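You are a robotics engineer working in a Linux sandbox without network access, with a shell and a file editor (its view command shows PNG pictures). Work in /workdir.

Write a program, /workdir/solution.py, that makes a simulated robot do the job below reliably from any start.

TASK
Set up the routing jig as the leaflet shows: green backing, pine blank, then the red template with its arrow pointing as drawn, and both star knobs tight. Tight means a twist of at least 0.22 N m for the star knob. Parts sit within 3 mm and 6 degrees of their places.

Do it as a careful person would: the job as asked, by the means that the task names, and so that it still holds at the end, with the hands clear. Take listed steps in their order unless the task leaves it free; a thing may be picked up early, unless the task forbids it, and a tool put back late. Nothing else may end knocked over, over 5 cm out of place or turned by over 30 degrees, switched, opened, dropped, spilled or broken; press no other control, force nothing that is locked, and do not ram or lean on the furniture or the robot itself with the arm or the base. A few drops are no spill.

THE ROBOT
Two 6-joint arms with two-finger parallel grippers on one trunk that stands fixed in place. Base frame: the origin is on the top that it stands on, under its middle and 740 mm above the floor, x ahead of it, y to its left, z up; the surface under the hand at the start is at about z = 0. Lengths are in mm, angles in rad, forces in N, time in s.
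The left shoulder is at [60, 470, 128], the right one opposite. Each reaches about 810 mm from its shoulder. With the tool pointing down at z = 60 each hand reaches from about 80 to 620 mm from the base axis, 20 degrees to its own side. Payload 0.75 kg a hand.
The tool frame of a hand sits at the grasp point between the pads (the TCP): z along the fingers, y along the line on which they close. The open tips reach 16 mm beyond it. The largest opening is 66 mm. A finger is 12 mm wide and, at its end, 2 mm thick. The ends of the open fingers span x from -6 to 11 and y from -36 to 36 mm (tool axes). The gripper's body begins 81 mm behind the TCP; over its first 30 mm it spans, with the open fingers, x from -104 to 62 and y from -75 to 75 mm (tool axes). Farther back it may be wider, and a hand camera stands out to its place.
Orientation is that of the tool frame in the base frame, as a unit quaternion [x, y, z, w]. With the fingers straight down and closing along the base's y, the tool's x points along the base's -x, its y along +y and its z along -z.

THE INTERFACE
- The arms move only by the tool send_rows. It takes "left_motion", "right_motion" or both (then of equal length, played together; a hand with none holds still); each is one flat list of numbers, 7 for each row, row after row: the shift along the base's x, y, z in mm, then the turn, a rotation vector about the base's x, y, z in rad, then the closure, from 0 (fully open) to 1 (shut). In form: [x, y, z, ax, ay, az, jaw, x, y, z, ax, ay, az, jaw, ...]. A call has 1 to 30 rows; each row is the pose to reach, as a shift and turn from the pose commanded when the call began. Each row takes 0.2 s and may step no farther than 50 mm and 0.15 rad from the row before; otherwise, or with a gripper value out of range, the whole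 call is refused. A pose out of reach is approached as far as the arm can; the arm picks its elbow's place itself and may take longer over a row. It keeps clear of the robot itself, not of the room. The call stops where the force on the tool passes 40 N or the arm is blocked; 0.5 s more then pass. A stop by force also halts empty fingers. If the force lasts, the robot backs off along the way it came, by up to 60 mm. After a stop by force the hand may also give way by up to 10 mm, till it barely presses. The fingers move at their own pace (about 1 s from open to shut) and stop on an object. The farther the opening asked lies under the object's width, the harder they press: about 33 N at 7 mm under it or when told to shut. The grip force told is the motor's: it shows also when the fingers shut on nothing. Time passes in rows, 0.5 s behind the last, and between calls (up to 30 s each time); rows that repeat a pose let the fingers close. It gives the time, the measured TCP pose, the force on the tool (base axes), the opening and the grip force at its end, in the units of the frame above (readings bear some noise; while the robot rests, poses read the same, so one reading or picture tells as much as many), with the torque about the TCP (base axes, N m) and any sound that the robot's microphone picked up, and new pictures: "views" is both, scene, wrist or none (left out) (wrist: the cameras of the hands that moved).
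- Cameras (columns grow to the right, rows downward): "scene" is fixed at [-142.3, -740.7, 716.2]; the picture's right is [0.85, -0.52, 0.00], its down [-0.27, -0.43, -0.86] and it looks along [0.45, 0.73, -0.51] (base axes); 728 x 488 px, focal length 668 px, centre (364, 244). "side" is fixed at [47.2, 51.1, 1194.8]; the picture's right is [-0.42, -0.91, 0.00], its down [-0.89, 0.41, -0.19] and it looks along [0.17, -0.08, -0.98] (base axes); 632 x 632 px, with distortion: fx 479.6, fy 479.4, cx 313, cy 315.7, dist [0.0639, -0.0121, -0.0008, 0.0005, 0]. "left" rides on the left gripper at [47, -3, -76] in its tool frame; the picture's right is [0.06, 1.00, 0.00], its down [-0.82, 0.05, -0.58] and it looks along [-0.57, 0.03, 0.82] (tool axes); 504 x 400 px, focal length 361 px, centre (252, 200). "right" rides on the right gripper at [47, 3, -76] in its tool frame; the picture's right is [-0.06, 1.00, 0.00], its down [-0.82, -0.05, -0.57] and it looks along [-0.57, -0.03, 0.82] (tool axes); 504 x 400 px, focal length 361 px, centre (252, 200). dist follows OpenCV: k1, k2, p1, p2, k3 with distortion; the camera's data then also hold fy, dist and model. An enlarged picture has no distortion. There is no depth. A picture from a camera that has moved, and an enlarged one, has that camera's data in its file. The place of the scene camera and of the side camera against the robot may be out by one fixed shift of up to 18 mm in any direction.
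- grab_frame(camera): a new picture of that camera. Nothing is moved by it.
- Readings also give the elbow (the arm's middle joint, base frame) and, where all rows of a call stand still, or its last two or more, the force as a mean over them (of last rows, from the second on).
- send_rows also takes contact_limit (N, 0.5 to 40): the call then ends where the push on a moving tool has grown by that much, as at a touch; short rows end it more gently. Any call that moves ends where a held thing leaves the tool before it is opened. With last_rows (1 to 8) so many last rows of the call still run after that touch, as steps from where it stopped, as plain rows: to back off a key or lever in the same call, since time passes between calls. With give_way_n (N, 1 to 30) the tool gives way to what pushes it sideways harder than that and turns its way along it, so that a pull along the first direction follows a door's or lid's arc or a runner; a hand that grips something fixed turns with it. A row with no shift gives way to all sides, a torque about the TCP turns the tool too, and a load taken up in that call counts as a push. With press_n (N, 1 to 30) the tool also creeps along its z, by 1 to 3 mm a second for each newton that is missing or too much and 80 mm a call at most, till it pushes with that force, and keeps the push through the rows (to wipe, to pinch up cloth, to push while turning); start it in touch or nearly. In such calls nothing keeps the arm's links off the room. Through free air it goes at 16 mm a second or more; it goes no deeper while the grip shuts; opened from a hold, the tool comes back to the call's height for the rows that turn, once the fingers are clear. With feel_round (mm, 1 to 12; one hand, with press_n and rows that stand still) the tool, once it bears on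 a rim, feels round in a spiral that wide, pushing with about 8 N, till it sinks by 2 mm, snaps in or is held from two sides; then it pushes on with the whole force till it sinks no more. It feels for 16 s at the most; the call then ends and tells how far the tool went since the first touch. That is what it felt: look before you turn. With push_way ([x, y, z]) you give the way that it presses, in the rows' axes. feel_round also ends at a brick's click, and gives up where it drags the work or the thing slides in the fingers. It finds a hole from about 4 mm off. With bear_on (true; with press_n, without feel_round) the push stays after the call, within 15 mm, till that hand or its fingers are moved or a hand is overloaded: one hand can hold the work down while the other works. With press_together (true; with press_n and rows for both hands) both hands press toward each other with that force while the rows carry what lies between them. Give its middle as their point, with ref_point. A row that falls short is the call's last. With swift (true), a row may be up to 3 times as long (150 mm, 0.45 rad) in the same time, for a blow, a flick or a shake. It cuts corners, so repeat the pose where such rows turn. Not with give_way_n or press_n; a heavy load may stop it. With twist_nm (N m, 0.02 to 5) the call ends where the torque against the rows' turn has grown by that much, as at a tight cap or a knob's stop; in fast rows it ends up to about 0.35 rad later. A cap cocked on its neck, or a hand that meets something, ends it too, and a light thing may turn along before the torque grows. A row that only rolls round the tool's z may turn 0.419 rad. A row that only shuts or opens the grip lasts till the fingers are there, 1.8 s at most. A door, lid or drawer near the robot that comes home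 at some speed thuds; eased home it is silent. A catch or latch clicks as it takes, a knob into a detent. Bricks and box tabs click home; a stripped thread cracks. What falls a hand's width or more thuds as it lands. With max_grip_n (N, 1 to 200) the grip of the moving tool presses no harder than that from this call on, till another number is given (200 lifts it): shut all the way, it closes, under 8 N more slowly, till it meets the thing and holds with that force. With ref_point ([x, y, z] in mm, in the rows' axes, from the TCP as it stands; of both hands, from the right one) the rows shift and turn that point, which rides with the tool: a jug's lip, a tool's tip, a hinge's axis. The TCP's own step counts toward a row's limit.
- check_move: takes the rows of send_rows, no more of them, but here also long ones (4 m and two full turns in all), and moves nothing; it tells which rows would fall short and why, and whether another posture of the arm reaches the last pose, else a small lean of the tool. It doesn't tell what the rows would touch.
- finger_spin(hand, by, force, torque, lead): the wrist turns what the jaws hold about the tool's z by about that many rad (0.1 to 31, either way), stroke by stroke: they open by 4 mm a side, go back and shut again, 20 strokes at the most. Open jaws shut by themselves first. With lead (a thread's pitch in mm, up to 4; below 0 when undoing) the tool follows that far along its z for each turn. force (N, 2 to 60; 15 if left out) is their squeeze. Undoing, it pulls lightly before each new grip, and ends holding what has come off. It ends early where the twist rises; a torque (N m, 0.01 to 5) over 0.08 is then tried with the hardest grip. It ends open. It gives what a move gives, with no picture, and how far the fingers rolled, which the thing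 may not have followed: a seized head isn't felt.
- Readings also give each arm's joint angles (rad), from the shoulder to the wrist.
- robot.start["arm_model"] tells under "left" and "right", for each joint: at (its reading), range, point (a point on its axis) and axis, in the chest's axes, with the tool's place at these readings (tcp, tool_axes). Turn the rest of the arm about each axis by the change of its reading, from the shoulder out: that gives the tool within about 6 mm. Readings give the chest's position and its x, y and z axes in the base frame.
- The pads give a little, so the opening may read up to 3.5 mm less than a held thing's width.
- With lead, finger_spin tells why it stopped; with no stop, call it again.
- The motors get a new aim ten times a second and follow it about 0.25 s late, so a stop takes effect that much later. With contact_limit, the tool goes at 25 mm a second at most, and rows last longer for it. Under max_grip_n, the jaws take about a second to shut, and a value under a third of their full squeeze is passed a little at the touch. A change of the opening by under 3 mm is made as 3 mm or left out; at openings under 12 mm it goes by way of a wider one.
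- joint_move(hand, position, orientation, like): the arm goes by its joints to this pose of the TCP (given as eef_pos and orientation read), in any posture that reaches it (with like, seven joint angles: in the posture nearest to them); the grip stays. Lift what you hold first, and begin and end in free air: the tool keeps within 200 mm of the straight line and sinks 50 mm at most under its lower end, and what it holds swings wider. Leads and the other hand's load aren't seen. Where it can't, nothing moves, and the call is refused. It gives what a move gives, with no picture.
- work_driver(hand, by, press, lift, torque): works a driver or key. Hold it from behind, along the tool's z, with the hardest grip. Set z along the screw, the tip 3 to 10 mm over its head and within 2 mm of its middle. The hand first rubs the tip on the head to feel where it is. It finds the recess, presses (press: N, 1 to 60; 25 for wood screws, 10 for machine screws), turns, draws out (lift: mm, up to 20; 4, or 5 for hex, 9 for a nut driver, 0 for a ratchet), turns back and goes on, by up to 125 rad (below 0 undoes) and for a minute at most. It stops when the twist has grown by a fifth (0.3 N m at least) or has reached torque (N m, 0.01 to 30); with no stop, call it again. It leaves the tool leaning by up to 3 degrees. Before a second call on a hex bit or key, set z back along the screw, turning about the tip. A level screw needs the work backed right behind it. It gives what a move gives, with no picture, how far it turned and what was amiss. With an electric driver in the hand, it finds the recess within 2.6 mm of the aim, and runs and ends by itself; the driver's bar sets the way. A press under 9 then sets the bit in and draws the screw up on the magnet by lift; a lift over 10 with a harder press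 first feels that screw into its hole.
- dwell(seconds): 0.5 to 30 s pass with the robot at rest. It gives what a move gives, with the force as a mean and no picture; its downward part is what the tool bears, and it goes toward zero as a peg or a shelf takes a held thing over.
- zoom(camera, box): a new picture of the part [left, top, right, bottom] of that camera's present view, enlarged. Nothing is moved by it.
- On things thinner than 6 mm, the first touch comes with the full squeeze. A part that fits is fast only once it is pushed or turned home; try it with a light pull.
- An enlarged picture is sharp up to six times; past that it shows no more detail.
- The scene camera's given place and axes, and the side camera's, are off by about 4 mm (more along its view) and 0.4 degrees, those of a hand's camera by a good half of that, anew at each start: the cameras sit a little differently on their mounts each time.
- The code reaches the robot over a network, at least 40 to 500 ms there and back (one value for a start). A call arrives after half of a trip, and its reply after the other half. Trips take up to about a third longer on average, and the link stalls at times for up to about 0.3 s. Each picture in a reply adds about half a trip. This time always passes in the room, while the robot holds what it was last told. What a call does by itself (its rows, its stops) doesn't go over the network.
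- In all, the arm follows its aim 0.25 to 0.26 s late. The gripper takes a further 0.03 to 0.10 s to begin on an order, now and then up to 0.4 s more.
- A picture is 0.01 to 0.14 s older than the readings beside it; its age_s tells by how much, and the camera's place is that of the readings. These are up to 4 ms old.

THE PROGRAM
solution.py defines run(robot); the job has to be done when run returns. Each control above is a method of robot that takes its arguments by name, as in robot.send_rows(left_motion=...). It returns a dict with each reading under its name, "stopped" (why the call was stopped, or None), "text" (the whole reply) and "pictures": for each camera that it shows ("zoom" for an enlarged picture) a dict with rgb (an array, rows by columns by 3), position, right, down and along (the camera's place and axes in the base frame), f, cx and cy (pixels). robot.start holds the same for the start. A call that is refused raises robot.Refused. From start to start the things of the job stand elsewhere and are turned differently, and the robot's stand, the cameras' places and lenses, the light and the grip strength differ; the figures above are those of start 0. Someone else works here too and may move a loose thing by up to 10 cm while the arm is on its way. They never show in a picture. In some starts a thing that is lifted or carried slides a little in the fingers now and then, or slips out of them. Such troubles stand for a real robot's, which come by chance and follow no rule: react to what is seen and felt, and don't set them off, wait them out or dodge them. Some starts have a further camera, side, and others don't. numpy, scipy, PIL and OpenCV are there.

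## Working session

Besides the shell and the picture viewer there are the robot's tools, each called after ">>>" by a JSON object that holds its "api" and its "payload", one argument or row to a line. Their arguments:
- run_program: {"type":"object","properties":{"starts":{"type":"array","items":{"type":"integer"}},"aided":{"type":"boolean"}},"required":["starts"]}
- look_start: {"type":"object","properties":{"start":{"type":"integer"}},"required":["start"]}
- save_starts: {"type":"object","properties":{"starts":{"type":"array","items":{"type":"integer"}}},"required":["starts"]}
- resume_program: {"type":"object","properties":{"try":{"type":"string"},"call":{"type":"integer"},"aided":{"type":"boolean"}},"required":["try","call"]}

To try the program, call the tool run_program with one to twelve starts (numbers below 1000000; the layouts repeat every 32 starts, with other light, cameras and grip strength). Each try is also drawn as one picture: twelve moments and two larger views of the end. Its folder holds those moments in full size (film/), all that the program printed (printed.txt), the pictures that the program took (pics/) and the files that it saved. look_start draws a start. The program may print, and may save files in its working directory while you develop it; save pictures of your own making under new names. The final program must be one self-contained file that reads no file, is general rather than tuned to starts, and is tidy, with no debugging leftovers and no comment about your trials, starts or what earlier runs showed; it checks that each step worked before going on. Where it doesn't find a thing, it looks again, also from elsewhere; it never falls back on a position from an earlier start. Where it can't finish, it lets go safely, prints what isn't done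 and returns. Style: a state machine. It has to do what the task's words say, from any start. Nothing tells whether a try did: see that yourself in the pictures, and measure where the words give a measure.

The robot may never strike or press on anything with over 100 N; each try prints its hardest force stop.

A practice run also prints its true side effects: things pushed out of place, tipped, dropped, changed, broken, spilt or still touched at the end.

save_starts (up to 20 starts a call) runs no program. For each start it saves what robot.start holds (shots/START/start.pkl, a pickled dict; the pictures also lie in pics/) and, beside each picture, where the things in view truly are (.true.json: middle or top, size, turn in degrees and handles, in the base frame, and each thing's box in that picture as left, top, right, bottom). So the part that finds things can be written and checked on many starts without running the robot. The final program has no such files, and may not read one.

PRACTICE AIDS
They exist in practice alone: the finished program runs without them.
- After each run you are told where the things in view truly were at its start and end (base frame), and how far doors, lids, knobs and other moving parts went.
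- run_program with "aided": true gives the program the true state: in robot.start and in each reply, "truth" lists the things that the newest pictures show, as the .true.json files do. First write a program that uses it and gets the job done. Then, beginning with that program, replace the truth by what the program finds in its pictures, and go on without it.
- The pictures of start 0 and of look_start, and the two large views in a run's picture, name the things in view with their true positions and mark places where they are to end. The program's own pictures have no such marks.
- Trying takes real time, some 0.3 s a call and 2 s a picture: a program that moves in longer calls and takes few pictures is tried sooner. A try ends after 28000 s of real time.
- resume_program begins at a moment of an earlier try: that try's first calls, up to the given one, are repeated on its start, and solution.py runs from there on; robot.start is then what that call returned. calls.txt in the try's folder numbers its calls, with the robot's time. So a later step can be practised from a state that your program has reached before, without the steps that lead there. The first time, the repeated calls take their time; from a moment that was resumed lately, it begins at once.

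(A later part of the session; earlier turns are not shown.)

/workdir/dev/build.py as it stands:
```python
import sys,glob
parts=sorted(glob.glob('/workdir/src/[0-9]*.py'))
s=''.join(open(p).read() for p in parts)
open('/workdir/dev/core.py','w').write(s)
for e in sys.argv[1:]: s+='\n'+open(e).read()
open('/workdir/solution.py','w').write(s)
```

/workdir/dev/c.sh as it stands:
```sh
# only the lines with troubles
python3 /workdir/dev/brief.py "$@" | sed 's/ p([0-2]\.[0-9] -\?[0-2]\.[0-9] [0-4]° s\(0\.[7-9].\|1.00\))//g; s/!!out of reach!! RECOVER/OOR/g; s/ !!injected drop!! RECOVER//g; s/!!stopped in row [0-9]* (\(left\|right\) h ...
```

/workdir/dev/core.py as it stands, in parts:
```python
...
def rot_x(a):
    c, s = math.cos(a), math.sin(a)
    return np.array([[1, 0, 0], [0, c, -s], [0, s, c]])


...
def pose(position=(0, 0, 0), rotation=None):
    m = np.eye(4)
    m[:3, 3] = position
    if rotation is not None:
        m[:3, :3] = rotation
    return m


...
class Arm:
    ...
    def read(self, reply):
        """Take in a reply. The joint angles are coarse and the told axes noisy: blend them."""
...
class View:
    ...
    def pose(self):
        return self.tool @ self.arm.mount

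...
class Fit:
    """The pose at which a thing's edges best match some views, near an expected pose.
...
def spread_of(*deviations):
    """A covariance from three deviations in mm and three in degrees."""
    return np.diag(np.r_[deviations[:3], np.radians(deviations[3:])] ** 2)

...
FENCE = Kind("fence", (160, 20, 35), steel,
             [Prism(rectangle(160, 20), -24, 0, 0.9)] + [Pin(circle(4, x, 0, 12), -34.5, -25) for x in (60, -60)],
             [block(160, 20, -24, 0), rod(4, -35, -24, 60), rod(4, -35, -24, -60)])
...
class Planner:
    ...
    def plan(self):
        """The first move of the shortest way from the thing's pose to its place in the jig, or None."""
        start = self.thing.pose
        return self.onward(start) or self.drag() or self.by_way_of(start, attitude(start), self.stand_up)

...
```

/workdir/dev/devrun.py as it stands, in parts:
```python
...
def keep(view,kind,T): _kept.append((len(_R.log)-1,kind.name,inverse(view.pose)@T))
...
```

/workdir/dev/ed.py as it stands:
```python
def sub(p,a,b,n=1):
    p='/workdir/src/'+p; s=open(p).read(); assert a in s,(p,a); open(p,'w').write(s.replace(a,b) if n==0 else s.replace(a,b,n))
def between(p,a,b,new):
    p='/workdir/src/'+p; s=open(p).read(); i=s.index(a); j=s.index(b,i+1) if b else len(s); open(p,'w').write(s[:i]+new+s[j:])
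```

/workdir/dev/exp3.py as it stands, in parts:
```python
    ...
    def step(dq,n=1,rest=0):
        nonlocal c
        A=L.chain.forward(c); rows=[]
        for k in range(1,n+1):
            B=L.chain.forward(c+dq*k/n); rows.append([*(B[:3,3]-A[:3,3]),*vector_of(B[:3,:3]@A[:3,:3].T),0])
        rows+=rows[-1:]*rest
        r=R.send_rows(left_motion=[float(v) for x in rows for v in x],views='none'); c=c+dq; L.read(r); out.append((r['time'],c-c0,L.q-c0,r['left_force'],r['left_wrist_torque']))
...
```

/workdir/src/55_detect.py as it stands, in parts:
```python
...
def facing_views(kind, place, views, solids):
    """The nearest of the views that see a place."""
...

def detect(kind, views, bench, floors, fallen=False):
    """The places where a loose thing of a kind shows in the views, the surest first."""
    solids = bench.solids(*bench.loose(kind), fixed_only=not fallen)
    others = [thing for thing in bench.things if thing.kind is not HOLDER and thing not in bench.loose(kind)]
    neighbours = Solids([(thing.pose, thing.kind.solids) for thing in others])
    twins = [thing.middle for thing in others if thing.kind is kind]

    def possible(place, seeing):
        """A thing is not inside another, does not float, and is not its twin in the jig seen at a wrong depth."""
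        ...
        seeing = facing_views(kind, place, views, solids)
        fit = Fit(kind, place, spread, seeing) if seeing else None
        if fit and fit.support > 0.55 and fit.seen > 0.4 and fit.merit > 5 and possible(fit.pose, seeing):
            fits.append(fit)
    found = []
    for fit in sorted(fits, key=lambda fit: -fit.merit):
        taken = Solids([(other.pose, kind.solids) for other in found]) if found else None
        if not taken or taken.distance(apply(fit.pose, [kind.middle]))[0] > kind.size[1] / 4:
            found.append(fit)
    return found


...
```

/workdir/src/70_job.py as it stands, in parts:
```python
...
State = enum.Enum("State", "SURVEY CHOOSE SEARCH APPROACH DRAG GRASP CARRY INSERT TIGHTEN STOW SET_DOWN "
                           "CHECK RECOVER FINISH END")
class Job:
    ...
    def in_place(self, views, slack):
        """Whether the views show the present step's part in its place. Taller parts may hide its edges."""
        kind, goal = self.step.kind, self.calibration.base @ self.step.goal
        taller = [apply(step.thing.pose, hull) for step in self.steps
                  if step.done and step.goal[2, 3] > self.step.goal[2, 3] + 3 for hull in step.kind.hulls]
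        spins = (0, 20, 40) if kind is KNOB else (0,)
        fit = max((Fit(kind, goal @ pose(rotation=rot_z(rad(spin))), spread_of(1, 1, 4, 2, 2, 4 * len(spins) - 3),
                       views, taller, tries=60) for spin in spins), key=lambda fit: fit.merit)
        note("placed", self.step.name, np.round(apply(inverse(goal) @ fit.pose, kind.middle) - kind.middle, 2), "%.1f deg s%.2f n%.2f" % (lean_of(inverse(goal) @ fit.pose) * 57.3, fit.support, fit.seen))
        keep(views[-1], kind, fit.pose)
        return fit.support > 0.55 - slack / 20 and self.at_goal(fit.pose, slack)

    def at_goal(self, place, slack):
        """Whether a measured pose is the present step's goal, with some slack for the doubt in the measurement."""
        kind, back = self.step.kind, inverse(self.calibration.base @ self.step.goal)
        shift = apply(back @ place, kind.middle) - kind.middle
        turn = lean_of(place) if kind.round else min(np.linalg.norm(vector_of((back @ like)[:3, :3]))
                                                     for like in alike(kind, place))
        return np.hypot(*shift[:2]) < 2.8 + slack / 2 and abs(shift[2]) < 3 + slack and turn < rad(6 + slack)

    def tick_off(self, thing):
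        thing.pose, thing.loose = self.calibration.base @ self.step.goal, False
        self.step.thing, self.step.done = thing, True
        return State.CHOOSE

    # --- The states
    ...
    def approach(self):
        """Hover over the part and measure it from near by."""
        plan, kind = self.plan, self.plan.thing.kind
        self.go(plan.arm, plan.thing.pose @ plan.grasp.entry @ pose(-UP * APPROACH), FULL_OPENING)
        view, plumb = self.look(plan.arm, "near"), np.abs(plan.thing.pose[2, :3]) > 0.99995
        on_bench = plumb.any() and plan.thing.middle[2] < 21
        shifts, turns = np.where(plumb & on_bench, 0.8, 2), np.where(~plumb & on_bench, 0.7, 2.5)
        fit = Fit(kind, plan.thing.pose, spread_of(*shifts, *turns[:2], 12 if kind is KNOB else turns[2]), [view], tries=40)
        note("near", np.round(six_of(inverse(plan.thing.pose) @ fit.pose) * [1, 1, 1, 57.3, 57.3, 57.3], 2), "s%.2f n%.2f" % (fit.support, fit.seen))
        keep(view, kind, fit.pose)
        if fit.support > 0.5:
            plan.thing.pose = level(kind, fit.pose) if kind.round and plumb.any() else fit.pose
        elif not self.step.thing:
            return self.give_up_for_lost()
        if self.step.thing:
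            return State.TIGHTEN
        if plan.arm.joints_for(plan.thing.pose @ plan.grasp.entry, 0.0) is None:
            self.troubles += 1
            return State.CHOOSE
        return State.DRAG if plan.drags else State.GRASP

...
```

```bash
cd /workdir; cat src/60_plan.py; cat dev/an62.py dev/show.py dev/replay.py dev/logger.py dev/devrun.py
```

```text
# ----------------------------------------------------------------------------
# The bench as far as it is known, and ways to take and carry things across it.
# ----------------------------------------------------------------------------

# What stands round the base: the walls to its left and behind it, and the next job to its right.
SURROUNDINGS = [block(2000, 200, -100, 900, 0, 504), block(200, 2400, -100, 900, 460, 0),
                block(112, 62, -18, 13, 20, -425), block(90, 20, -18, 110, 20, -428),
                block(135, 135, -18, 176, -10, -600), block(220, 560, -18, 250, 260, -750)]
BENCH_TOP = [block(3000, 3000, -200, 0)]
POST = [rod(54, 0, 45), rod(36, 0, 120), rod(28, 0, 600, -8)]
ARM_FOOT = [rod(106, 0, 14), rod(70, 0, 80), rod(58, 0, 165)]
PAD = np.array([3.3, 0, 11])        # the middle of the pads' grip, in the tool's frame
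APPROACH = 50.0     # how far over a thing the hand stops to look


def finger_points():
    """Points on one shut finger and its carrier, each with the room that it needs."""
    rows = []
    for back in (0, 3, 6, 10, 14, 19, 25, 32, 40, 50, 62, 76):
        depth = min(back, 62)
        for x in np.linspace(-1.5 - 0.45 * depth, 8.3 + 0.2 * depth + 0.15 * max(depth - 25, 0), 3 + back // 20):
            rows += [(x, y, 16 - back, 0.7 + 0.06 * back) for y in (0.15 * max(back - 20, 0), 2.2 + 0.43 * depth)]
    return np.array(rows)


FINGER = finger_points()
HAND = np.array([(x, y, z, 6) for z, xs in ((-72, (-24, 0, 24)), (-84, (-37, 30)), (-100, (-37, 30)))
                 for x in xs for y in np.linspace(-77, 77, 9)]
                + [(x, y, z, 6) for x, z in ((52, -73), (63, -85), (50, -94)) for y in (-10, 10)]
                + [(x, y, z, 8) for x, z in ((-60, -90), (-82, -81), (-104, -85), (-104, -110), (-90, -130))
                   for y in (-23, 0, 23)]
                + [(0, 0, z, 48) for z in (-140, -170, -200)], float)


class Thing:
    def __init__(self, kind, place, loose=True):
        self.kind, self.pose, self.loose = kind, place, loose

    @property
    def middle(self):
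        return apply(self.pose, self.kind.middle)


def level(kind, place):
    """The pose of a thing, made exact where it plainly rests flat, its top up if it has two alike."""
    if place[2, 2] < -0.1 and kind not in (FENCE, KNOB):
        place = place @ pose(2 * kind.middle, rot_x(math.pi))
    middle = apply(place, kind.middle)
    if kind is PEG and abs(place[2, 2]) < 0.1 and middle[2] < 10.5:
        turn = rot_of(np.cross(UP, place[:3, 2]) * place[2, 2]) @ place[:3, :3]
        return pose(np.r_[middle[:2], PEG.size[0] / 2] - turn @ kind.middle, turn)
    if lean_of(place) < rad(2.5 if kind is FENCE else 6 if kind.round else 3):
        if abs(middle[2] - kind.height / 2) < 2.5:
            middle[2] = kind.height / 2
        return pose(middle - kind.middle, rot_z(yaw_of(place)))
    return place


def alike(kind, place, any_spin=False):
    """The poses in which a thing looks the same as in this one."""
    if not kind.round:
        return [place] if kind is TEMPLATE else [place, place @ pose(rotation=rot_z(math.pi))]
    if lean_of(place) > rad(8) and kind is not KNOB:
        across = unit(np.cross(UP, place[:3, 2]))
        place = pose(place[:3, 3], np.c_[np.cross(across, place[:3, 2]), across, place[:3, 2]])
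        ends = [place, place @ pose(2 * kind.middle, rot_y(math.pi))]
        return [end @ pose(rotation=rot_z(spin)) for end in ends for spin in (0, math.pi)]
    count = 24 if kind is not KNOB or (any_spin and lean_of(place) < rad(8)) else 6
    return [place @ pose(rotation=rot_z(spin)) for spin in np.arange(count) * 2 * math.pi / count]


class Grasp:
    """A way to hold a thing. Only some suit putting it in its place.

    tool is the tool's pose in the frame of the held thing. The fingers may come down rolled
    against the thing, at the pose entry; it rights itself between them as they shut.
    """

    def __init__(self, cost, point, axes, width, installs=False, pad=PAD, roll=0):
        rolled = axes @ rot_x(rad(roll))
        self.cost, self.width, self.installs = cost + 2 * bool(roll), width, installs and not roll
        self.tool, self.entry = (pose(np.array(point) - turn @ pad, turn) for turn in (axes, rolled))
        self.opening = min(FULL_OPENING, width + 13 + abs(roll) / 2)


@functools.cache
def grasps_of(kind):
    """All ways to hold a kind of thing, the best first."""
    grasps = []
    if kind is KNOB:
        grasps += [Grasp(0, (0, 0, -9), tool_axes(0), 31, True, PAD * [0, 1, 1])]
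        grasps += [Grasp(1 + abs(pitch) / 30, (0, 0, -7), tool_axes(0, rad(pitch)), 31, roll=roll)
                   for pitch in (0, 15, -15, 30, -30, 42, -42) for roll in (0, 12, -12)]
        # A fallen knob is taken by two lobes' tips or, if it lies on its face, by the hub.
        for pitch, way in itertools.product((32, 45, 58, 90, 122, 135, 148, 165, 180), (1, -1)):
            axes, cost = tool_axes(math.pi / 2, rad(pitch * way)), 3 + abs(abs(pitch - 90) - 45) / 30
            grasps.append(Grasp(cost, (0, 0, -7 if pitch <= 90 else -10), axes, 36))
            grasps += [Grasp(cost + 0.5, (0, 0, -22), axes, 2 * HUB_RADIUS)] * (pitch > 90)
    elif kind.round:
        depths = (12, 7) if kind is PEG else (3.5, 2.2)
        for pitch, deep, back in itertools.product((0, 10, -10, 20, -20, 30, -30, 40, -40, 50, -50, 60, -60), (0, 1), (0, 3.5)):
            if abs(pitch) > 30 or pitch == 0 or not back:
                grasps.append(Grasp(abs(pitch) / 20 + deep / 2 + back / 4, (0, 0, -depths[deep]), tool_axes(0, rad(pitch)),
                                    kind.size[0], abs(pitch) <= 30, PAD + UP * back))
        grasps += [Grasp(4 + abs(pitch - 90) / 30, kind.middle, tool_axes(0, rad(pitch * way)), kind.size[0], pad=PAD + UP * 3)
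                   for pitch in (75, 90, 105) for way in (1, -1)]
    else:
        depth, most_roll = {FENCE: (13, 12), BACKING: (2.8, 5), BLANK: (4.5, 6), TEMPLATE: (2.2, 4)}[kind]
        for yaw, along, pitch, roll in itertools.product((0, math.pi), (0, 18, -18, 36, -36, 54, -54),
                                                         (0, 15, -15, 30, -30, 42, -42), (0, most_roll, -most_roll)):
            # The camera has to see the thing's end.
            ahead = (kind.size[0] / 2 - along * math.cos(yaw))
            sees_end = ahead < {15: 76, 0: 112}.get(pitch, 200)
            grasps.append(Grasp(abs(along) / 20 + abs(pitch) / 12, (along, 0, -depth + abs(pitch) / 18),
                                tool_axes(yaw, rad(pitch)), kind.size[1],
                                sees_end and abs(along) < 40 and abs(pitch) < 20, roll=roll))
    if kind is PEG:
        # A peg that has rolled against something is taken by its ends.
        grasps += [Grasp(6 + abs(pitch) / 30 + abs(aside) / 3, kind.middle,
                         rot_y(math.pi / 2) @ tool_axes(math.pi / 2, rad(pitch)), kind.height, pad=PAD + [aside, 0, 3])
                   for pitch in (0, 10, -10, 22, -22) for aside in (0, 3.5, -3.5)]
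    # A long thing may also rest on a side: the roll to that side, the width there, and where to hold it.
    sides = {FENCE: [(90, 24, 0, -12), (180, 20, 0, -12)], BLANK: [(90, 19, -16, -9.5)], BACKING: [(90, 12, -16, -6)]}
    grasps += [Grasp(1 + abs(along) / 20 + abs(pitch) / 40, (along, y, z),
                     rot_x(rad(rolled)) @ tool_axes(yaw, rad(pitch)), width, pad=PAD + UP)
               for rolled, width, y, z in sides.get(kind, ()) for yaw in (0, math.pi)
               for along in (0, 20, -20, 38, -38) for pitch in (0, 20, -20, 40, -40, 50, -50)]
    body = Solids([(np.eye(4), kind.solids)])
    return sorted((grasp for grasp in grasps if (body.distance(apply(grasp.tool, HAND[:, :3])) > HAND[:, 3] + 3).all()),
                  key=lambda grasp: grasp.cost)


def touches_on(thing):
    """Ways to set both fingertips on top of a long thing, to drag it."""
    body = apply(thing.pose, thing.kind.hulls[0])
    top = pose([*body.mean(0)[:2], body[:, 2].max()], rot_z(yaw_of(thing.pose)))
    back = inverse(thing.pose) @ top
    return [Grasp(abs(pitch) / 20, back[:3, 3], back[:3, :3] @ tool_axes(rad(yaw), rad(pitch)), 27,
                  pad=np.array([3.4 - 4.9 * np.sign(pitch), 0, 16.1]))
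            for pitch in (0, 15, -15, 30, -30) for yaw in (90, -90, 0, 180)[:2 if thing.kind is FENCE else 4]]


class Bench:
    """All that is known to stand on the bench."""

    def __init__(self, calibration):
        self.calibration, self.things = calibration, []

    def loose(self, kind):
        return [thing for thing in self.things if thing.kind is kind and thing.loose]

    def solids(self, *without, fixed_only=False):
        base = self.calibration.base
        placed = [(np.eye(4), BENCH_TOP + POST), (base, BASE.solids + SURROUNDINGS)]
        placed += [(pose(arm.chain.shoulder * [1, 1, 0]), ARM_FOOT) for arm in self.calibration.arms]
        return Solids(placed + [(thing.pose, thing.kind.solids) for thing in self.things
                                if thing not in without and not (fixed_only and thing.loose)])


def clearances(arm, q, opening, solids, load=None):
    """The room left round the fingers, the rest of the arm, and a load given as points in the tool's frame."""
    true = q + arm.offset
    elbow, wrist, tool = arm.chain.links(true)
    fingers = FINGER[:, :3] + [0, opening / 2, 0]
    riding = [fingers, fingers * [1, -1, 1], HAND[:, :3]] + ([] if load is None else [load])
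    upper = rot_z(arm.chain.sign * true[0]) @ rot_y(true[1])
    links = np.vstack([np.linspace(elbow, wrist, 7),
                       arm.chain.shoulder + np.array([[-22, 42, 305], [-22, -42, 305]]) @ upper.T])
    away = solids.distance(np.vstack([links, apply(tool, np.vstack(riding))]))
    on_links, on_fingers, on_hand, on_load = np.split(away, np.cumsum([len(links), 2 * len(FINGER), len(HAND)]))
    return ((on_fingers - np.tile(FINGER[:, 3], 2)).min(),
            min((on_hand - HAND[:, 3]).min(), on_links[:7].min() - 50, on_links[7:].min() - 6),
            on_load.min(initial=1e3))


def strain(arm, tool, openings, solids, drop=None):
    """A cost for working at this pose, and for leaving it along the fingers; infinite if there is no room.

    With drop, the hand also has to come straight down to the pose by so much.
    """
    clear = [tool @ pose(-UP * APPROACH)] + ([raised(tool, drop)] if drop else [])
    q, *above = (arm.joints_for(stop) for stop in [tool] + clear)
    if q is None or abs(q[5]) > 2.85 or any(other is None or abs(q[5] - other[5]) > 1 for other in above):
        return math.inf
    fingers, rest = 1e3, 1e3
    for joints, opening in [(q, opening) for opening in openings] + [(other, FULL_OPENING) for other in above]:
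        room = clearances(arm, joints, opening, solids)
        fingers, rest = min(fingers, room[0]), min(rest, room[1])
        if min(fingers, rest) < 0:
            return math.inf
    return (max(0, 1 - fingers / 5) ** 2 + 2 * max(0, 1 - rest / 20) ** 2 + 0.1 * abs(q[5])
            + 2 * max(0, 0.55 - (q[2] - arm.chain.crank)) + 3 * max(0, q[2] - 2.6))


class Plan:
    """An arm takes a thing with a grasp and brings it to a target: its place in the jig, or a resting spot."""

    def __init__(self, cost, arm, thing, seen_as, grasp, target, installs=False, drags=False):
        self.cost, self.arm, self.thing, self.seen_as = cost, arm, thing, seen_as
        self.grasp, self.target, self.installs, self.drags = grasp, target, installs, drags


class Planner:
    """Plans for one thing, with all else standing where it is."""

    def __init__(self, bench, thing, step, *ignored):
        self.bench, self.thing, self.kind, self.step = bench, thing, thing.kind, step
        self.solids, self.grasps = bench.solids(thing, *ignored), grasps_of(thing.kind)
        self.left, self.right = bench.calibration.arms
        self.known = {}

    def best_of(self, arm, grasp, place, drop=None):
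        """The cheapest of a pose's likenesses, as (cost, pose): to take the thing there, or to leave it after a drop."""
        key = (arm, grasp, place.tobytes(), drop)
            options = [(math.inf, place, None)]
            for like in alike(self.kind, place, any_spin=bool(drop)):
                tool = like @ (grasp.tool if drop else grasp.entry)
                if tool[2, 2] < -0.45 and abs(tool[2, 1]) < 0.55:
                    options.append((strain(arm, tool, (grasp.opening, grasp.width), self.solids, drop), like, tool))
            options.sort(key=lambda option: option[0])
            self.known[key] = next((cost, like) for cost, like, tool in options
                                   if cost == math.inf or arm.may_go(tool, grasp.opening))

    def move(self, arm, start, target, installs=False):
        """The best plan that takes the thing from one pose to another with one grasp, or None."""
        best = None
        for grasp in self.grasps:
            if best and grasp.cost >= best.cost - 0.3:
                break
            if grasp.installs or not installs:
                taking, seen_as = self.best_of(arm, grasp, start)
                if taking < math.inf:
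                    release = raised(target, self.step.release) if installs else target
                    leaving, left_as = self.best_of(arm, grasp, release, self.step.hover if installs else 40)
                    cost = grasp.cost + taking + leaving
                    if cost < (best.cost if best else math.inf):
                        best = Plan(cost, arm, self.thing, seen_as, grasp, target @ inverse(release) @ left_as, installs)
        return best

    def install(self, start):
        return self.move(self.left, start, self.bench.calibration.base @ self.step.goal, True)

    def spots(self, arm, turn, count):
        """Roomy poses, in the given attitude, that this arm and the left one reach. A board may lie on the holder."""
        grid = np.stack(np.meshgrid(np.arange(130, 460, 20.0), np.arange(-110, 520, 20.0)), -1).reshape(-1, 2)
        away = np.array([np.linalg.norm(grid - one.chain.shoulder[:2], axis=1) for one in (arm, self.left)])
        ahead = np.abs(grid[:, 1] - self.left.chain.shoulder[1]) < 3.4 * (grid[:, 0] - self.left.chain.shoulder[0])
        usable = (away.max(0) < 575) & (away.min(0) > 260) & ahead
        grid, away = grid[usable], away.max(0)[usable]
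        sides = self.solids.above_bench()
        room = sides.distance(np.c_[grid, np.full(len(grid), 6.0)])
        detour = np.linalg.norm(grid - self.thing.pose[:2, 3], axis=1)
        worth = np.minimum(room, 70) - 0.25 * np.maximum(away - 530, 0) - 0.03 * detour
        options = []
        yaws = [0] if self.kind.round and abs(turn[2, 2]) > 0.9 else np.radians(np.arange(0, 180, 30))
        if self.kind is KNOB:
            yaws = np.multiply(yaws, 2)
        while len(options) < count and worth.max() > -20:
            i = np.argmax(worth)
            for yaw in yaws:
< truncated lines 264-272 >
...top in tops if sides.distance(apply(raised(top, 4), self.kind.points)).min() > 3]
        return spots

    def by_way_of(self, start, turn, onward):
        """The best plan to a resting spot from which the function onward finds a further plan."""
        plans = []
        for arm in (self.left, self.right):
            if any(self.best_of(arm, grasp, start)[0] < math.inf for grasp in self.grasps):
                moves = (self.move(arm, start, spot) for spot in self.spots(arm, turn, 20))
                pairs = ((plan, onward(plan.target)) for plan in moves if plan)
                for plan, further in itertools.islice((pair for pair in pairs if pair[1]), 3):
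                    plan.cost += 5 + further.cost
                    plans.append(plan)
        return min(plans, key=lambda plan: plan.cost, default=None)

    def put_away(self, arm, grasp):
        """A plan that stands the thing, which is held with this grasp, on a free spot."""
        for spot in self.spots(arm, np.eye(3), 30):
            cost, left_as = self.best_of(arm, grasp, spot, 40)
            if cost < math.inf:
                return Plan(cost, arm, self.thing, self.thing.pose, grasp, left_as)
        return None

    def stand_up(self, start):
        """A plan that leads to the jig by way of a spot where the thing stands upright."""
        plan = self.by_way_of(start, np.eye(3), self.install)
        if plan is None and not self.kind.round and abs(start[2, 0]) < 0.7 and start[2, 2] < 0.7:
            # One grasp cannot roll a long thing from its side: it goes by way of its end.
            return self.by_way_of(start, rot_y(-math.pi / 2), self.stand_up)
        if plan is None and self.kind is KNOB and start[2, 2] < -0.5:
            return self.by_way_of(start, rot_x(math.pi / 2), self.stand_up)
        return plan

    def onward(self, start):
        return self.install(start) or self.stand_up(start)

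    def drag(self):
        """A plan that drags a long thing over the bench to where it can be taken."""
        start, sides = self.thing.pose, self.solids.above_bench()
        points = apply(raised(start, 3), self.kind.points)
        if self.kind.round or points[:, 2].max() > 30:
            return None
        least = min(sides.distance(points).min() - 0.5, 2)
        for length, heading in itertools.product((14, 28, 45, 80), np.radians(np.arange(0, 360, 45))):
            shift = rot_z(yaw_of(start) + heading)[:, 0] * length
            if min(sides.distance(points + shift * t).min() for t in np.linspace(0, 1, 8)) < least:
                continue
            for touch, arm in itertools.product(touches_on(self.thing), (self.left, self.right)):
                tools = (start @ touch.tool, shifted(start @ touch.tool, shift))
                if all(strain(arm, tool, [touch.opening], self.solids, APPROACH) < 2
                       and arm.may_go(tool, touch.opening) for tool in tools):
                    if self.onward(shifted(start, 0.7 * shift)):
                        return Plan(12, arm, self.thing, start, touch, shifted(start, shift), drags=True)
                    break
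        return None

    def plan(self):
        """The first move of the shortest way from the thing's pose to its place in the jig, or None."""
        start = self.thing.pose
        return self.onward(start) or self.drag() or self.by_way_of(start, attitude(start), self.stand_up)

    def make_room(self):
        """A plan that moves away a loose neighbour which is in the way, or None."""
        others = [other for other in self.bench.things if other.loose and other is not self.thing]
        for other in sorted(others, key=lambda other: np.linalg.norm(other.middle - self.thing.middle))[:4]:
            def frees(spot):
                moved = Bench(self.bench.calibration)
                moved.things = self.bench.things + [Thing(other.kind, spot)]
                return Planner(moved, self.thing, self.step, other).plan()

            if Planner(self.bench, self.thing, self.step, other).plan():
                plan = Planner(self.bench, other, None).by_way_of(other.pose, attitude(other.pose), frees)
                if plan:
                    return plan
        return None


def attitude(place):
    """How a thing rests, whatever its heading: upright, or on one of its sides."""
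    flat = 0 if abs(place[2, 0]) < 0.7 else 1
    return np.round(rot_z(flat * math.pi / 2 - math.atan2(place[1, flat], place[0, flat])) @ place[:3, :3])


def route(arm, goal, solids, opening, load=None):
    """The stops of a clear way through the air to a pose of the tool."""
    end = arm.joints_for(goal, 0.0)

    def room(q):
        return min(clearances(arm, q, opening, solids, load))

    def over(q, height, drawn_in):
        tool = arm.chain.forward(q + arm.offset)
        out = (tool[:3, 3] - arm.chain.shoulder) * [1, 1, 0]
        way = unit(out) * np.sign(380 - np.linalg.norm(out))
        for shift in range(drawn_in, 200, 20):
            stop = arm.joints_for(shifted(tool, way * shift + UP * max(height - tool[2, 3], 0)))
            if stop is not None and room(stop) > 5:
                return stop
        return q

    def least_room(stops):
        path = [q for a, b in zip([arm.q] + stops, stops) for q in arm.swing(a, b, 25.0)]
        ease = np.minimum(np.arange(1, len(path) + 1), np.arange(len(path))[::-1])
        return min(room(q) - min(22, min(ends) + 6 * steps) for q, steps in zip(path, ease))

    def ways():
        yield [end]
        for height, drawn_in in itertools.product((130, 170, 220, 280), (0, 60, 120)):
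            first, last = over(arm.q, height, drawn_in), over(end, height, drawn_in)
            yield from ([first, end], [last, end], [first, last, end])
        # If the hand has no room to turn on its way, it turns over the middle of the bench.
        roomy = arm.joints_for(pose([320, arm.chain.shoulder[1] * 0.6, 260], tool_axes(0)))
        for height in (130, 220):
            yield [over(arm.q, height, 0), np.r_[roomy[:5], arm.q[5]], np.r_[roomy[:5], end[5]], over(end, height, 0), end]

    ends, best = (room(arm.q) - 1, room(end) - 1), (-math.inf, None)
    for stops in ways():
        margin = least_room(stops)
        if margin > best[0] + 0.5:
            best = (margin, stops)
        if best[0] >= 0:
            break
    if best[0] < 0: note("route", round(best[0], 1), len(best[1]))
    return best[1]


def viewpoint(arm, point, distance, solids, heading=None, slant=False):
    """A pose of the tool from which its camera sees a point from about this far: from above, or at a slant."""
    options = []
    for yaw, pitch, nearer in itertools.product(np.radians(np.arange(0, 360, 20)), (0, 12, 25), (1, 0.8, 0.65)):
        axes = tool_axes(yaw, rad(pitch))
        ray = axes @ arm.mount[:3, :3] @ unit([0, -0.2, 1])
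        tool = pose(point - ray * distance * nearer - axes @ arm.mount[:3, 3], axes)
        q = arm.joints_for(tool)
        if q is not None:
            turn = abs(q[5] - arm.q[5]) if heading is None else 3 * abs(wrap(yaw - heading))
            options.append((0.4 * turn + 4 * (1 - nearer) + pitch / (20 if slant else -50), q, tool))
    for _, q, tool in sorted(options, key=lambda option: option[0]):
        if min(clearances(arm, q, FULL_OPENING, solids)) > 15 and not solids.hide((tool @ arm.mount)[:3, 3], point + UP * 25):
            return tool
    return None
from replay import *; import sys,glob,os
FLIP=pose([0,0,-24],rot_x(math.pi)); rows=[]
for d in sorted(sum((glob.glob(f'/workdir/runs/{r}*') for r in sys.argv[1:]),[])):
    run=os.path.basename(d); L=loadlog(run); S=snaps(run); base=S[0][0]
    K=pickle.load(open(d+'/kept.pkl','rb'))
    for j,n,T in K:
        if n!='fence' or L['log'][j]['tag'] not in('near','placed') : continue
        s=[s for s in S if s[0]-base<=j][-1]; job=job_of(s); v=view_at(job,L,j)
        a,b=[Fit(FENCE,T@F,spread_of(1,1,1,1,1,1),[v],tries=40) for F in (np.eye(4),FLIP)]
        rows.append((b.merit-a.merit,run[:12],j,L['log'][j]['tag'],round(lean_of(T)*57.3),round(a.merit),round(a.support,2),round(b.support,2)))
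rows.sort(reverse=True); print(len(rows))
for r in rows[:22]: print('%.1f'%r[0],*r[1:])
print(np.round(np.percentile([r[0] for r in rows],[10,50,75]),1))
from lib import *; import core,sys
from core import *
KINDS={k.name:k for k in (BASE,FENCE,PEG,BACKING,BLANK,TEMPLATE,COLLAR,KNOB,HOLDER,LEAFLET)}
class A: pass
def camview(p):
    a=A(); a.chain=A(); a.chain.forward=lambda q:np.eye(4); a.offset=0; a.mount=np.eye(4); a.grey=np.zeros(3)
    v=View(a,p,0); v.raw=p['rgb']; a.grey=v.bench_tint(); return v
def shots(run):
    L=loadlog(run); K=pickle.load(open(glob.glob(f'/workdir/runs/{run}*/kept.pkl')[0],'rb')); out=[]
    for i,l in enumerate(L['log']):
        for h,p in l['r']['pictures'].items():
            out.append((i,l['tag'],p,[(KINDS[n],T) for j,n,T in K if j==i]))
    return out
if __name__=='__main__':
    S=shots(sys.argv[1])
    if len(sys.argv)==2:
        print([(i,t,[k.name for k,_ in f]) for i,t,p,f in S if t!='view']); sys.exit()
    want=[int(a) for a in sys.argv[2].split(',')]; k=float(sys.argv[3]) if len(sys.argv)>3 else 1.5
    ims=[]
    for i,t,p,f in S:
        if i in want:
            v=camview(p); im=cv2.resize(p['rgb'][...,::-1].copy(),None,fx=k,fy=k,interpolation=cv2.INTER_CUBIC)
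            im=draw(v,f,k,im); cv2.putText(im,f'{i} {t}',(5,18),0,.6,(0,255,255),2); ims.append(im)
    n=int(sys.argv[4]) if len(sys.argv)>4 else 2
    while len(ims)%n and len(ims)>n: ims.append(ims[0]*0)
    cv2.imwrite('/workdir/tmp/show.png',np.vstack([np.hstack(ims[i:i+n]) for i in range(0,len(ims),n)]))
# restore a Job from a run's snapshots, with recorded pictures as Views
from lib import *
import core, pickle, glob
from core import *
core.note=lambda *a: None; core.keep=lambda *a: None
class R:
    tag=None
    def check_move(s,**k): return {'text':''}
_src=open('/workdir/dev/devrun.py').read()
_src=_src[_src.index('def _live'):_src.index('def snapshot')]
core._R=R(); exec(_src,core.__dict__)
def snaps(run): return pickle.load(open(glob.glob(f'/workdir/runs/{run}*/snaps.pkl')[0],'rb'))
def job_of(s): return core._live(s[2],{})
def view_at(job,L,i):
    l=L['log'][i]; side=l['args']['camera']; arm=getattr(job,side)
    j=i
    while j>=0 and not (L['log'][j]['name']=='send_rows' and side+'_motion' in L['log'][j]['args']): j-=1
    arm.read(L['log'][j]['r'])
    return View(arm,l['r']['pictures'][side],arm.q,arm.width)
import pickle as _pk, time as _tm
class Rec:
    def __init__(s,robot): s._r=robot; s.log=[]; s.start=robot.start; s.Refused=robot.Refused; s.tag=None
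    def __getattr__(s,n):
        f=getattr(s._r,n)
        def g(**k):
            r=f(**k); s.log.append(dict(name=n,args=k,r=r,tag=s.tag)); return r
        return g
    def save(s):
        def slim(r):
            r=dict(r); r['pictures']={c:{**p,'rgb':cv2.imencode('.png',p['rgb'])[1]} for c,p in (r.get('pictures') or {}).items()}; return r
        _pk.dump(dict(start=slim(s.start),log=[{**l,'r':slim(l['r'])} for l in s.log]),open('log.pkl','wb'))
_out=open('out.txt','w'); _kept=[]; _snaps=[]; _base=0
np.set_printoptions(precision=2,suppress=True,linewidth=200)
def note(*a): print(*a,file=_out,flush=True)
def keep(view,kind,T): _kept.append((len(_R.log)-1,kind.name,inverse(view.pose)@T))
def _plain(o,memo):
    if id(o) in memo: return memo[id(o)]
    if type(o).__name__ in ('Job','Arm','Chain','Step','Calibration','Bench','Thing','Plan','Grasp'):
        d=memo[id(o)]={'__class__':type(o).__name__}
        d.update({k:_plain(v,memo) for k,v in vars(o).items() if k!='sightings'}); return d
    if isinstance(o,Kind): return '@k'+o.name
    if o is _R: return '@robot'
    if isinstance(o,(list,tuple)): return [_plain(v,memo) for v in o]
    if isinstance(o,dict): return {k:v for k,v in o.items() if k!='pictures'}
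    if isinstance(o,np.ndarray): return o.copy()
    return o
def _live(o,memo):
    if id(o) in memo: return memo[id(o)]
    if isinstance(o,dict) and '__class__' in o:
        x=memo[id(o)]=object.__new__(globals()[o['__class__']]); x.sightings={}
        for k,v in o.items():
            if k!='__class__': setattr(x,k,_live(v,memo))
        return x
    if isinstance(o,str) and o=='@robot': return _R
    if isinstance(o,str) and o[:2]=='@k': return [v for v in globals().values() if isinstance(v,Kind) and v.name==o[2:]][0]
    if isinstance(o,list): return [_live(v,memo) for v in o]
    return o
_plans={}
def snapshot(job,state):
    if state is State.TIGHTEN: _plans[job.step.name]=job.plan
    note('   call',_base+len(_R.log)); _snaps.append((_base+len(_R.log),state.name,_plain(job,{})))
def _inject(job,seed):
    spec=open('/workdir/dev/inject').read().split(); p=float(spec[0]); rng=np.random.default_rng(seed); plain=Job.carry; n=[0]; last=[None]
    def carry(self):
        plan=self.plan; arm=plan.arm
        if n[0]<int(spec[1]) and last[0]!=self.step.name and rng.random()<p and (len(spec)<3 or plan.thing.kind.name in spec[2:]):
            n[0]+=1; last[0]=self.step.name
            tool=self.tool_for(raised(plan.target,self.step.hover if plan.installs else 25))
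            stops=route(arm,tool,self.bench.solids(plan.thing),arm.width,apply(self.held,plan.thing.kind.points))
            path=[q for a,b in zip([arm.q]+stops,stops) for q in arm.swing(a,b)]
            k=int(rng.random()*0.8*len(path))
            if k: arm.follow(path[:k],rest=0,relax=False)
            arm.follow(path[k:k+1],min(66,arm.width+12),relax=False)
            note('INJECT',plan.thing.kind.name,k,len(path),np.round(arm.tool[:3,3]))
            raise Stopped('injected drop')
        return plain(self)
    Job.carry=carry
def run(robot):
    global _R,_base
    import os,glob,traceback
    _R=Rec(robot)
    if os.path.exists('/workdir/dev/inject'): _inject(None,int(abs(sum(robot.start['left_eef_pos'])*10+sum(robot.start['right_eef_pos'])*1000)))
    try:
        if 'arm_model' not in robot.start or robot.start['time']>0:
            d,_base=open('/workdir/dev/resume.txt').read().split(); _base=int(_base)
            _,name,data=[s for s in _pk.load(open(glob.glob(f'/workdir/runs/{d}*/snaps.pkl')[0],'rb')) if s[0]==_base][0]
            job=_live(data,{})
            for s,n in zip(job.steps,leaflet_steps()): vars(s).update({k:v for k,v in vars(n).items() if k not in('thing','done')})
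            if os.path.exists('/workdir/dev/exp.py'): exec(open('/workdir/dev/exp.py').read(),{**globals(),'job':job,'state':State[name]})
            else: job.run(State[name])
        else:
            job=Job(_R); job.run()
            if os.path.exists('/workdir/dev/retwist') and all(s.done for s in job.steps):
                note('RETWIST'); job.step=job.steps[8]; job.plan=_plans[job.step.name]; job.step.done=False; job.run(State.APPROACH)
    except Exception: note(traceback.format_exc()); raise
    finally: _R.save(); _pk.dump(_kept,open('kept.pkl','wb')); _pk.dump(_snaps,open('snaps.pkl','wb'))
```

```bash
cd /workdir/dev; mv inject inject.off; python3 - <<'E'
s=open('an62.py').read()
s=s.replace("a,b=[Fit","T=v.pose@T; a,b=[Fit")
open('an62.py','w').write(s)
E
time python3 an62.py 031 032; python3 show.py 032_start130 156,172,191,211,221,244 1.0 3
```

```text
77
5.0 032_start130 156 near 92 7 0.72 0.91
4.1 032_start130 172 near 91 5 0.9 0.9
2.6 032_start130 221 near 0 21 1.0 0.99
-0.0 032_start130 191 near 2 6 0.59 0.53
-0.1 031_start101 65 near 89 12 0.89 0.8
-0.1 032_start130 244 placed 1 -5 0.14 0.22
-0.7 032_start130 254 near 179 17 0.77 0.91
-0.8 032_start130 211 placed 1 -9 0.16 0.19
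-2.0 031_start98 68 placed 0 19 1.0 0.76
-2.2 032_start141 65 near 85 6 0.73 0.72
-2.4 031_start108 45 near 0 21 0.97 0.81
-2.5 031_start112 68 placed 1 23 1.0 0.76
-2.6 032_start130 81 near 87 11 0.85 0.66
-2.6 032_start127 68 placed 0 20 0.98 0.74
-2.8 032_start127 43 near 0 17 0.97 0.74
-2.9 032_start130 277 near 88 8 0.92 0.67
-3.2 031_start109 65 near 1 8 0.9 0.65
-3.3 031_start112 43 near 1 20 0.96 0.72
-3.3 032_start115 83 near 91 4 0.76 0.56
-3.4 032_start115 67 near 90 18 0.83 0.75
-3.4 032_start124 62 placed 0 19 1.0 0.69
-3.4 031_start103 43 near 4 16 1.0 0.72
[-4.1 -3.7 -3.4]
real	0m14.635s
user	0m13.523s
sys	0m0.358s
```

View /workdir/tmp/show.png

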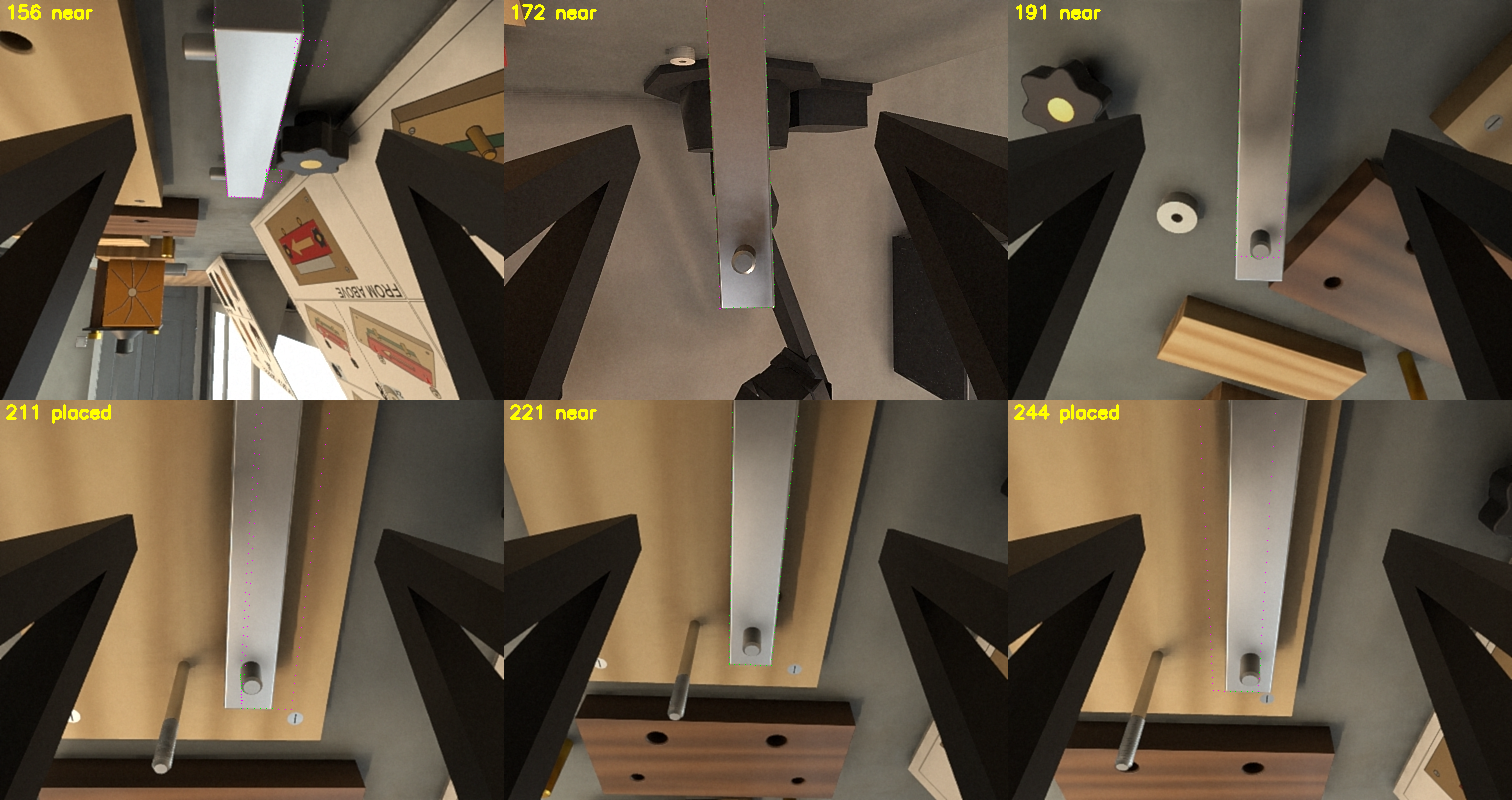

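```bash
cd /workdir; cat > tmp/e1.py <<'E'
from ed import *
sub('src/55_detect.py','''def detect(kind, views, bench, floors, fallen=False):''','''def with_pins_right(kind, fit, views):
    """The fence looks much the same with its pins on the other side: turn the fit over if they show there."""
    if kind is not FENCE:
        return fit
    same, other = (Fit(kind, fit.pose @ turn, spread_of(1, 1, 1, 1, 1, 1), views, tries=40)
                   for turn in (np.eye(4), pose([0, 0, -24], rot_x(math.pi))))
    return other if other.support > 0.6 and other.merit > same.merit + 1.5 else fit


def detect(kind, views, bench, floors, fallen=False):''')
sub('src/55_detect.py','''            found.append(fit)
    return found''','''            found.append(with_pins_right(kind, fit, facing_views(kind, fit.pose, views, solids)) if fallen else fit)
    return found''')
sub('src/70_job.py','''        keep(view, kind, fit.pose)
        if fit.support > 0.5:
            plan.thing.pose = level''','''        keep(view, kind, fit.pose)
        if (turned := with_pins_right(kind, fit, [view])) is not fit:
            plan.thing.pose = turned.pose
            self.troubles += 1
            return State.CHOOSE
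        if fit.support > 0.5:
            plan.thing.pose = level''')
sub('src/70_job.py','''        return fit.support > 0.55 - slack / 20 and self.at_goal(fit.pose, slack)''','''        return fit.support > 0.55 - slack / 20 and self.at_goal(with_pins_right(kind, fit, views).pose, slack)''')
sub('src/70_job.py','''        self.step.thing, self.step.done = thing, True
''','''        self.step.thing, self.step.done = thing, True
        self.troubles //= 2
''')
E
PYTHONPATH=dev python3 tmp/e1.py; python3 dev/build.py dev/logger.py dev/devrun.py; cat dev/an53.py; W=600 sh dev/c.sh 032_start123 032_start125 | cut -c1-700
```

```text
from replay import *; import time,sys
run=sys.argv[1]; L=loadlog(run); S=snaps(run)
SS=[i for i,s in enumerate(S) if s[1]=='SEARCH']; print([(S[i][0],S[i][2]['step']['name']) for i in SS])
for k in map(int,sys.argv[2].split(',')):
    s=S[SS[k]]; job=job_of(s); base=S[0][0]; a,b=s[0]-base,S[SS[k]+1][0]-base
    idx=[i for i in range(a,b) if L['log'][i]['name']=='grab_frame']; 
    kind=job.missing.kind if job.missing else job.step.kind
    for ii in (idx[:2],idx[2:]):
        V=[view_at(job,L,i) for i in ii]
        if not V: continue
        t=time.time(); F=detect(kind,V,job.bench,FLOORS,True); print(ii,'%.1fs'%(time.time()-t))
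        for f in F: print('  ',apply(f.pose,kind.middle),'lean %.0f s%.2f n%.2f m%.0f'%(lean_of(f.pose)*57.3,f.support,f.seen,f.merit))
        if F and len(sys.argv)>3:
            job.bench.things=[t for t in job.bench.things if t not in job.bench.loose(kind) or np.linalg.norm(t.middle-apply(F[0].pose,kind.middle))>15]; th=Thing(kind,level(kind,F[0].pose)); job.bench.things.append(th); t=time.time()
            p=Planner(job.bench,th,job.step).plan(); print('%.1fs'%(time.time()-t),p and (p.cost,p.arm.side,p.grasp.width,p.target)); job.bench.things.remove(th)
== 032_start123
 126 left peg: near(s0 0.2) INJ[375  87 100] SEARCH <peg 391 61 6 90> near(s0 0.3) r6 p(1 6 3° s0.65) p(0 0 1° s0.65)
 207 right peg: SEARCH <tem 341 375 16 0> <bac 371 491 6 0> <bla 377 -120 9 0> <col 433 251 5 0> <kno 191 236 12 0> <peg 391 62 6 90> SEARCH <tem 342 375 16 0> <bac 371 491 6 0> <bla 376 -120 9 0> <col 441 309 5 0> <kno 191 236 12 0> <peg 392 62 6 90> SEARCH <tem 342 375 16 0> <bac 372 491 6 0> <bla 377 -119 9 0> <col 434 251 5 0> <kno 135 154 12 0> <peg 391 61 6 90> SEARCH <tem 342 375 17 0> <bac 372 491 6 0> <bla 377 -120 9 0> <col 434 251 5 0> <kno 192 237 12 0> <peg 391 61 6 90> SEARCH <tem 342 376 17 0> <bac 371 491 6 0> <bla 376 -120 9 0> <col 440 309 5 0> <kno 135 154 12 0> <peg 391 62 
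== 032_start125
 172 right peg: near(s0 0.8) INJ[290 214 131] SEARCH <peg 267 201 6 90> near(s0 0.8) set near(s0 0.9) r-3
 319 template: INJ[399 331 132] SEARCH <tem 444 375 17 33> SEARCH <col 217 452 5 0> <kno 290 -39 12 0> <tem 444 376 18 33> SEARCH <col 217 453 5 0> <kno 289 -39 12 0> <tem 444 375 16 33> SEARCH <col 572 587 5 0> <kno 289 -39 12 0> <tem 444 375 16 33> SEARCH <col 572 587 5 0> <kno 289 -39 12 0> <tem 445 375 16 33> SEARCH <col 217 453 5 0> <kno 191 375 12 0> <tem 445 375 17 33> FINISHTraceback (most recent call last):
  File "/workdir/tmp/e1.py", line 2, in <module>
    sub('src/55_detect.py','''def detect(kind, views, bench, floors, fallen=False):''','''def with_pins_right(kind, fit, views):
    ~~~^^^^^^^^^^^^^^^^^^^^^^^^^^^^^^^^^^^^^^^^^^^^^^^^^^^^^^^^^^^^^^^^^^^^^^^^^^^^^^^^^^^^^^^^^^^^^^^^^^^^^^^^^^^^^^^^^^^^^^^^^
        """The fence looks much the same with its pins on the other side: turn the fit over if they show there."""
        ^^^^^^^^^^^^^^^^^^^^^^^^^^^^^^^^^^^^^^^^^^^^^^^^^^^^^^^^^^^^^^^^^^^^^^^^^^^^^^^^^^^^^^^^^^^^^^^^^^^^^^^^^^
    ...<6 lines>...
    
    
    def detect(kind, views, bench, floors, fallen=False):''')
    ^^^^^^^^^^^^^^^^^^^^^^^^^^^^^^^^^^^^^^^^^^^^^^^^^^^^^^^^^
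  File "/workdir/dev/ed.py", line 2, in sub
    p='/workdir/src/'+p; s=open(p).read(); assert a in s,(p,a); open(p,'w').write(s.replace(a,b) if n==0 else s.replace(a,b,n))
                           ~~~~^^^
FileNotFoundError: [Errno 2] No such file or directory: '/workdir/src/src/55_detect.py'
```

```bash
cd /workdir; sed -i "s#'src/#'#g" tmp/e1.py; PYTHONPATH=dev python3 tmp/e1.py; python3 dev/build.py dev/logger.py dev/devrun.py; cd dev; python3 show.py 032_start125 | tr ')' '\n' | tail -n 75 | head -n 24 | tr '\n' ' '; ls ../runs/032_start125*; ls ../runs/032_start125*/film | tail -n 3
```

```text
, (220, 'at', [] , (223, 'at', [] , (225, 'at', [] , (227, 'at', [] , (229, 'at', [] , (231, 'at', [] , (233, 'at', [] , (235, 'at', [] , (238, 'at', [] , (241, 'at', [] , (245, 'at', [] , (247, 'at', [] , (249, 'at', [] , (251, 'at', [] , (254, 'at', [] , (256, 'at', [] , (259, 'at', [] , (261, 'at', [] , (263, 'at', [] , (265, 'at', [] , (267, 'at', [] , (269, 'at', [] , (271, 'at', [] , (274, 'at', [] calls.txt
film
film.png
kept.pkl
log.pkl
out.txt
pics
printed.txt
snaps.pkl
solution.py
09_458s.png
10_571s.png
11_685s.png
```

```bash
cd /workdir/dev; grep -n -A3 "STATE SEARCH" ../runs/032_start125*/out.txt | grep call | head; python3 show.py 032_start125 | tr ')' '\n' | tail -n 115 | head -n 30 | tr '\n' ' '; grep -n -A3 "STATE SEARCH" ../runs/032_start123*/out.txt | grep call | head -3;  python3 show.py 032_start123 | tr ')' '\n' | sed -n 8,24p | tr '\n' ' '
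```

```text
94-   call 103
234-   call 210
239-   call 214
250-   call 252
261-   call 287
272-   call 321
283-   call 355
, (25, 'low', [] , (27, 'low', [] , (29, 'low', [] , (43, 'near', ['fence'] , (52, 'lifted', ['fence'] , (54, 'hover', ['fence'] , (60, 'down', ['fence'] , (64, 'placed', ['fence'] , (66, 'near', ['peg'] , (76, 'lifted', ['peg'] , (78, 'hover', ['peg'] , (84, 'down', ['peg'] , (88, 'placed', ['peg'] , (90, 'near', ['peg'] , (97, 'lifted', ['peg'] , (104, 'at', [] , (106, 'at', [] , (108, 'near', ['peg'] , (115, 'lifted', ['peg'] , (117, 'hover', ['peg'] , (123, 'near', ['peg'] , (129, 'lifted', ['peg'] , (131, 'hover', ['peg'] , (141, 'down', ['peg'] , (145, 'placed', ['peg'] , (147, 'near', ['backing'] , (154, 'lifted', ['backing'] , (156, 'hover', ['backing'] , (164, 'down', ['backing'] , (168, 'placed', ['backing'] 63-   call 84
100-   call 116
112-   call 146
, (63, 'down', ['fence'] , (67, 'placed', ['fence'] , (70, 'near', ['peg'] , (78, 'lifted', ['peg'] , (85, 'at', [] , (87, 'at', [] , (90, 'near', ['peg'] , (97, 'lifted', ['peg'] , (99, 'hover', ['peg'] , (107, 'down', ['peg'] , (111, 'placed', ['peg'] , (113, 'at', [] , (115, 'at', ['peg'] , (118, 'at', [] , (120, 'at', [] , (123, 'at', [] , (125, 'at', [] 
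```

```bash
cd /workdir/dev; python3 show.py 032_start125 211,213 1.4 2; cp ../tmp/show.png ../tmp/a.png; python3 show.py 032_start123 85,87 1.4 2; python3 -c "
import cv2,numpy as np
cv2.imwrite('/workdir/tmp/show.png',np.vstack([cv2.imread('/workdir/tmp/a.png'),cv2.imread('/workdir/tmp/show.png')]))"
```

```text
(no output)
```

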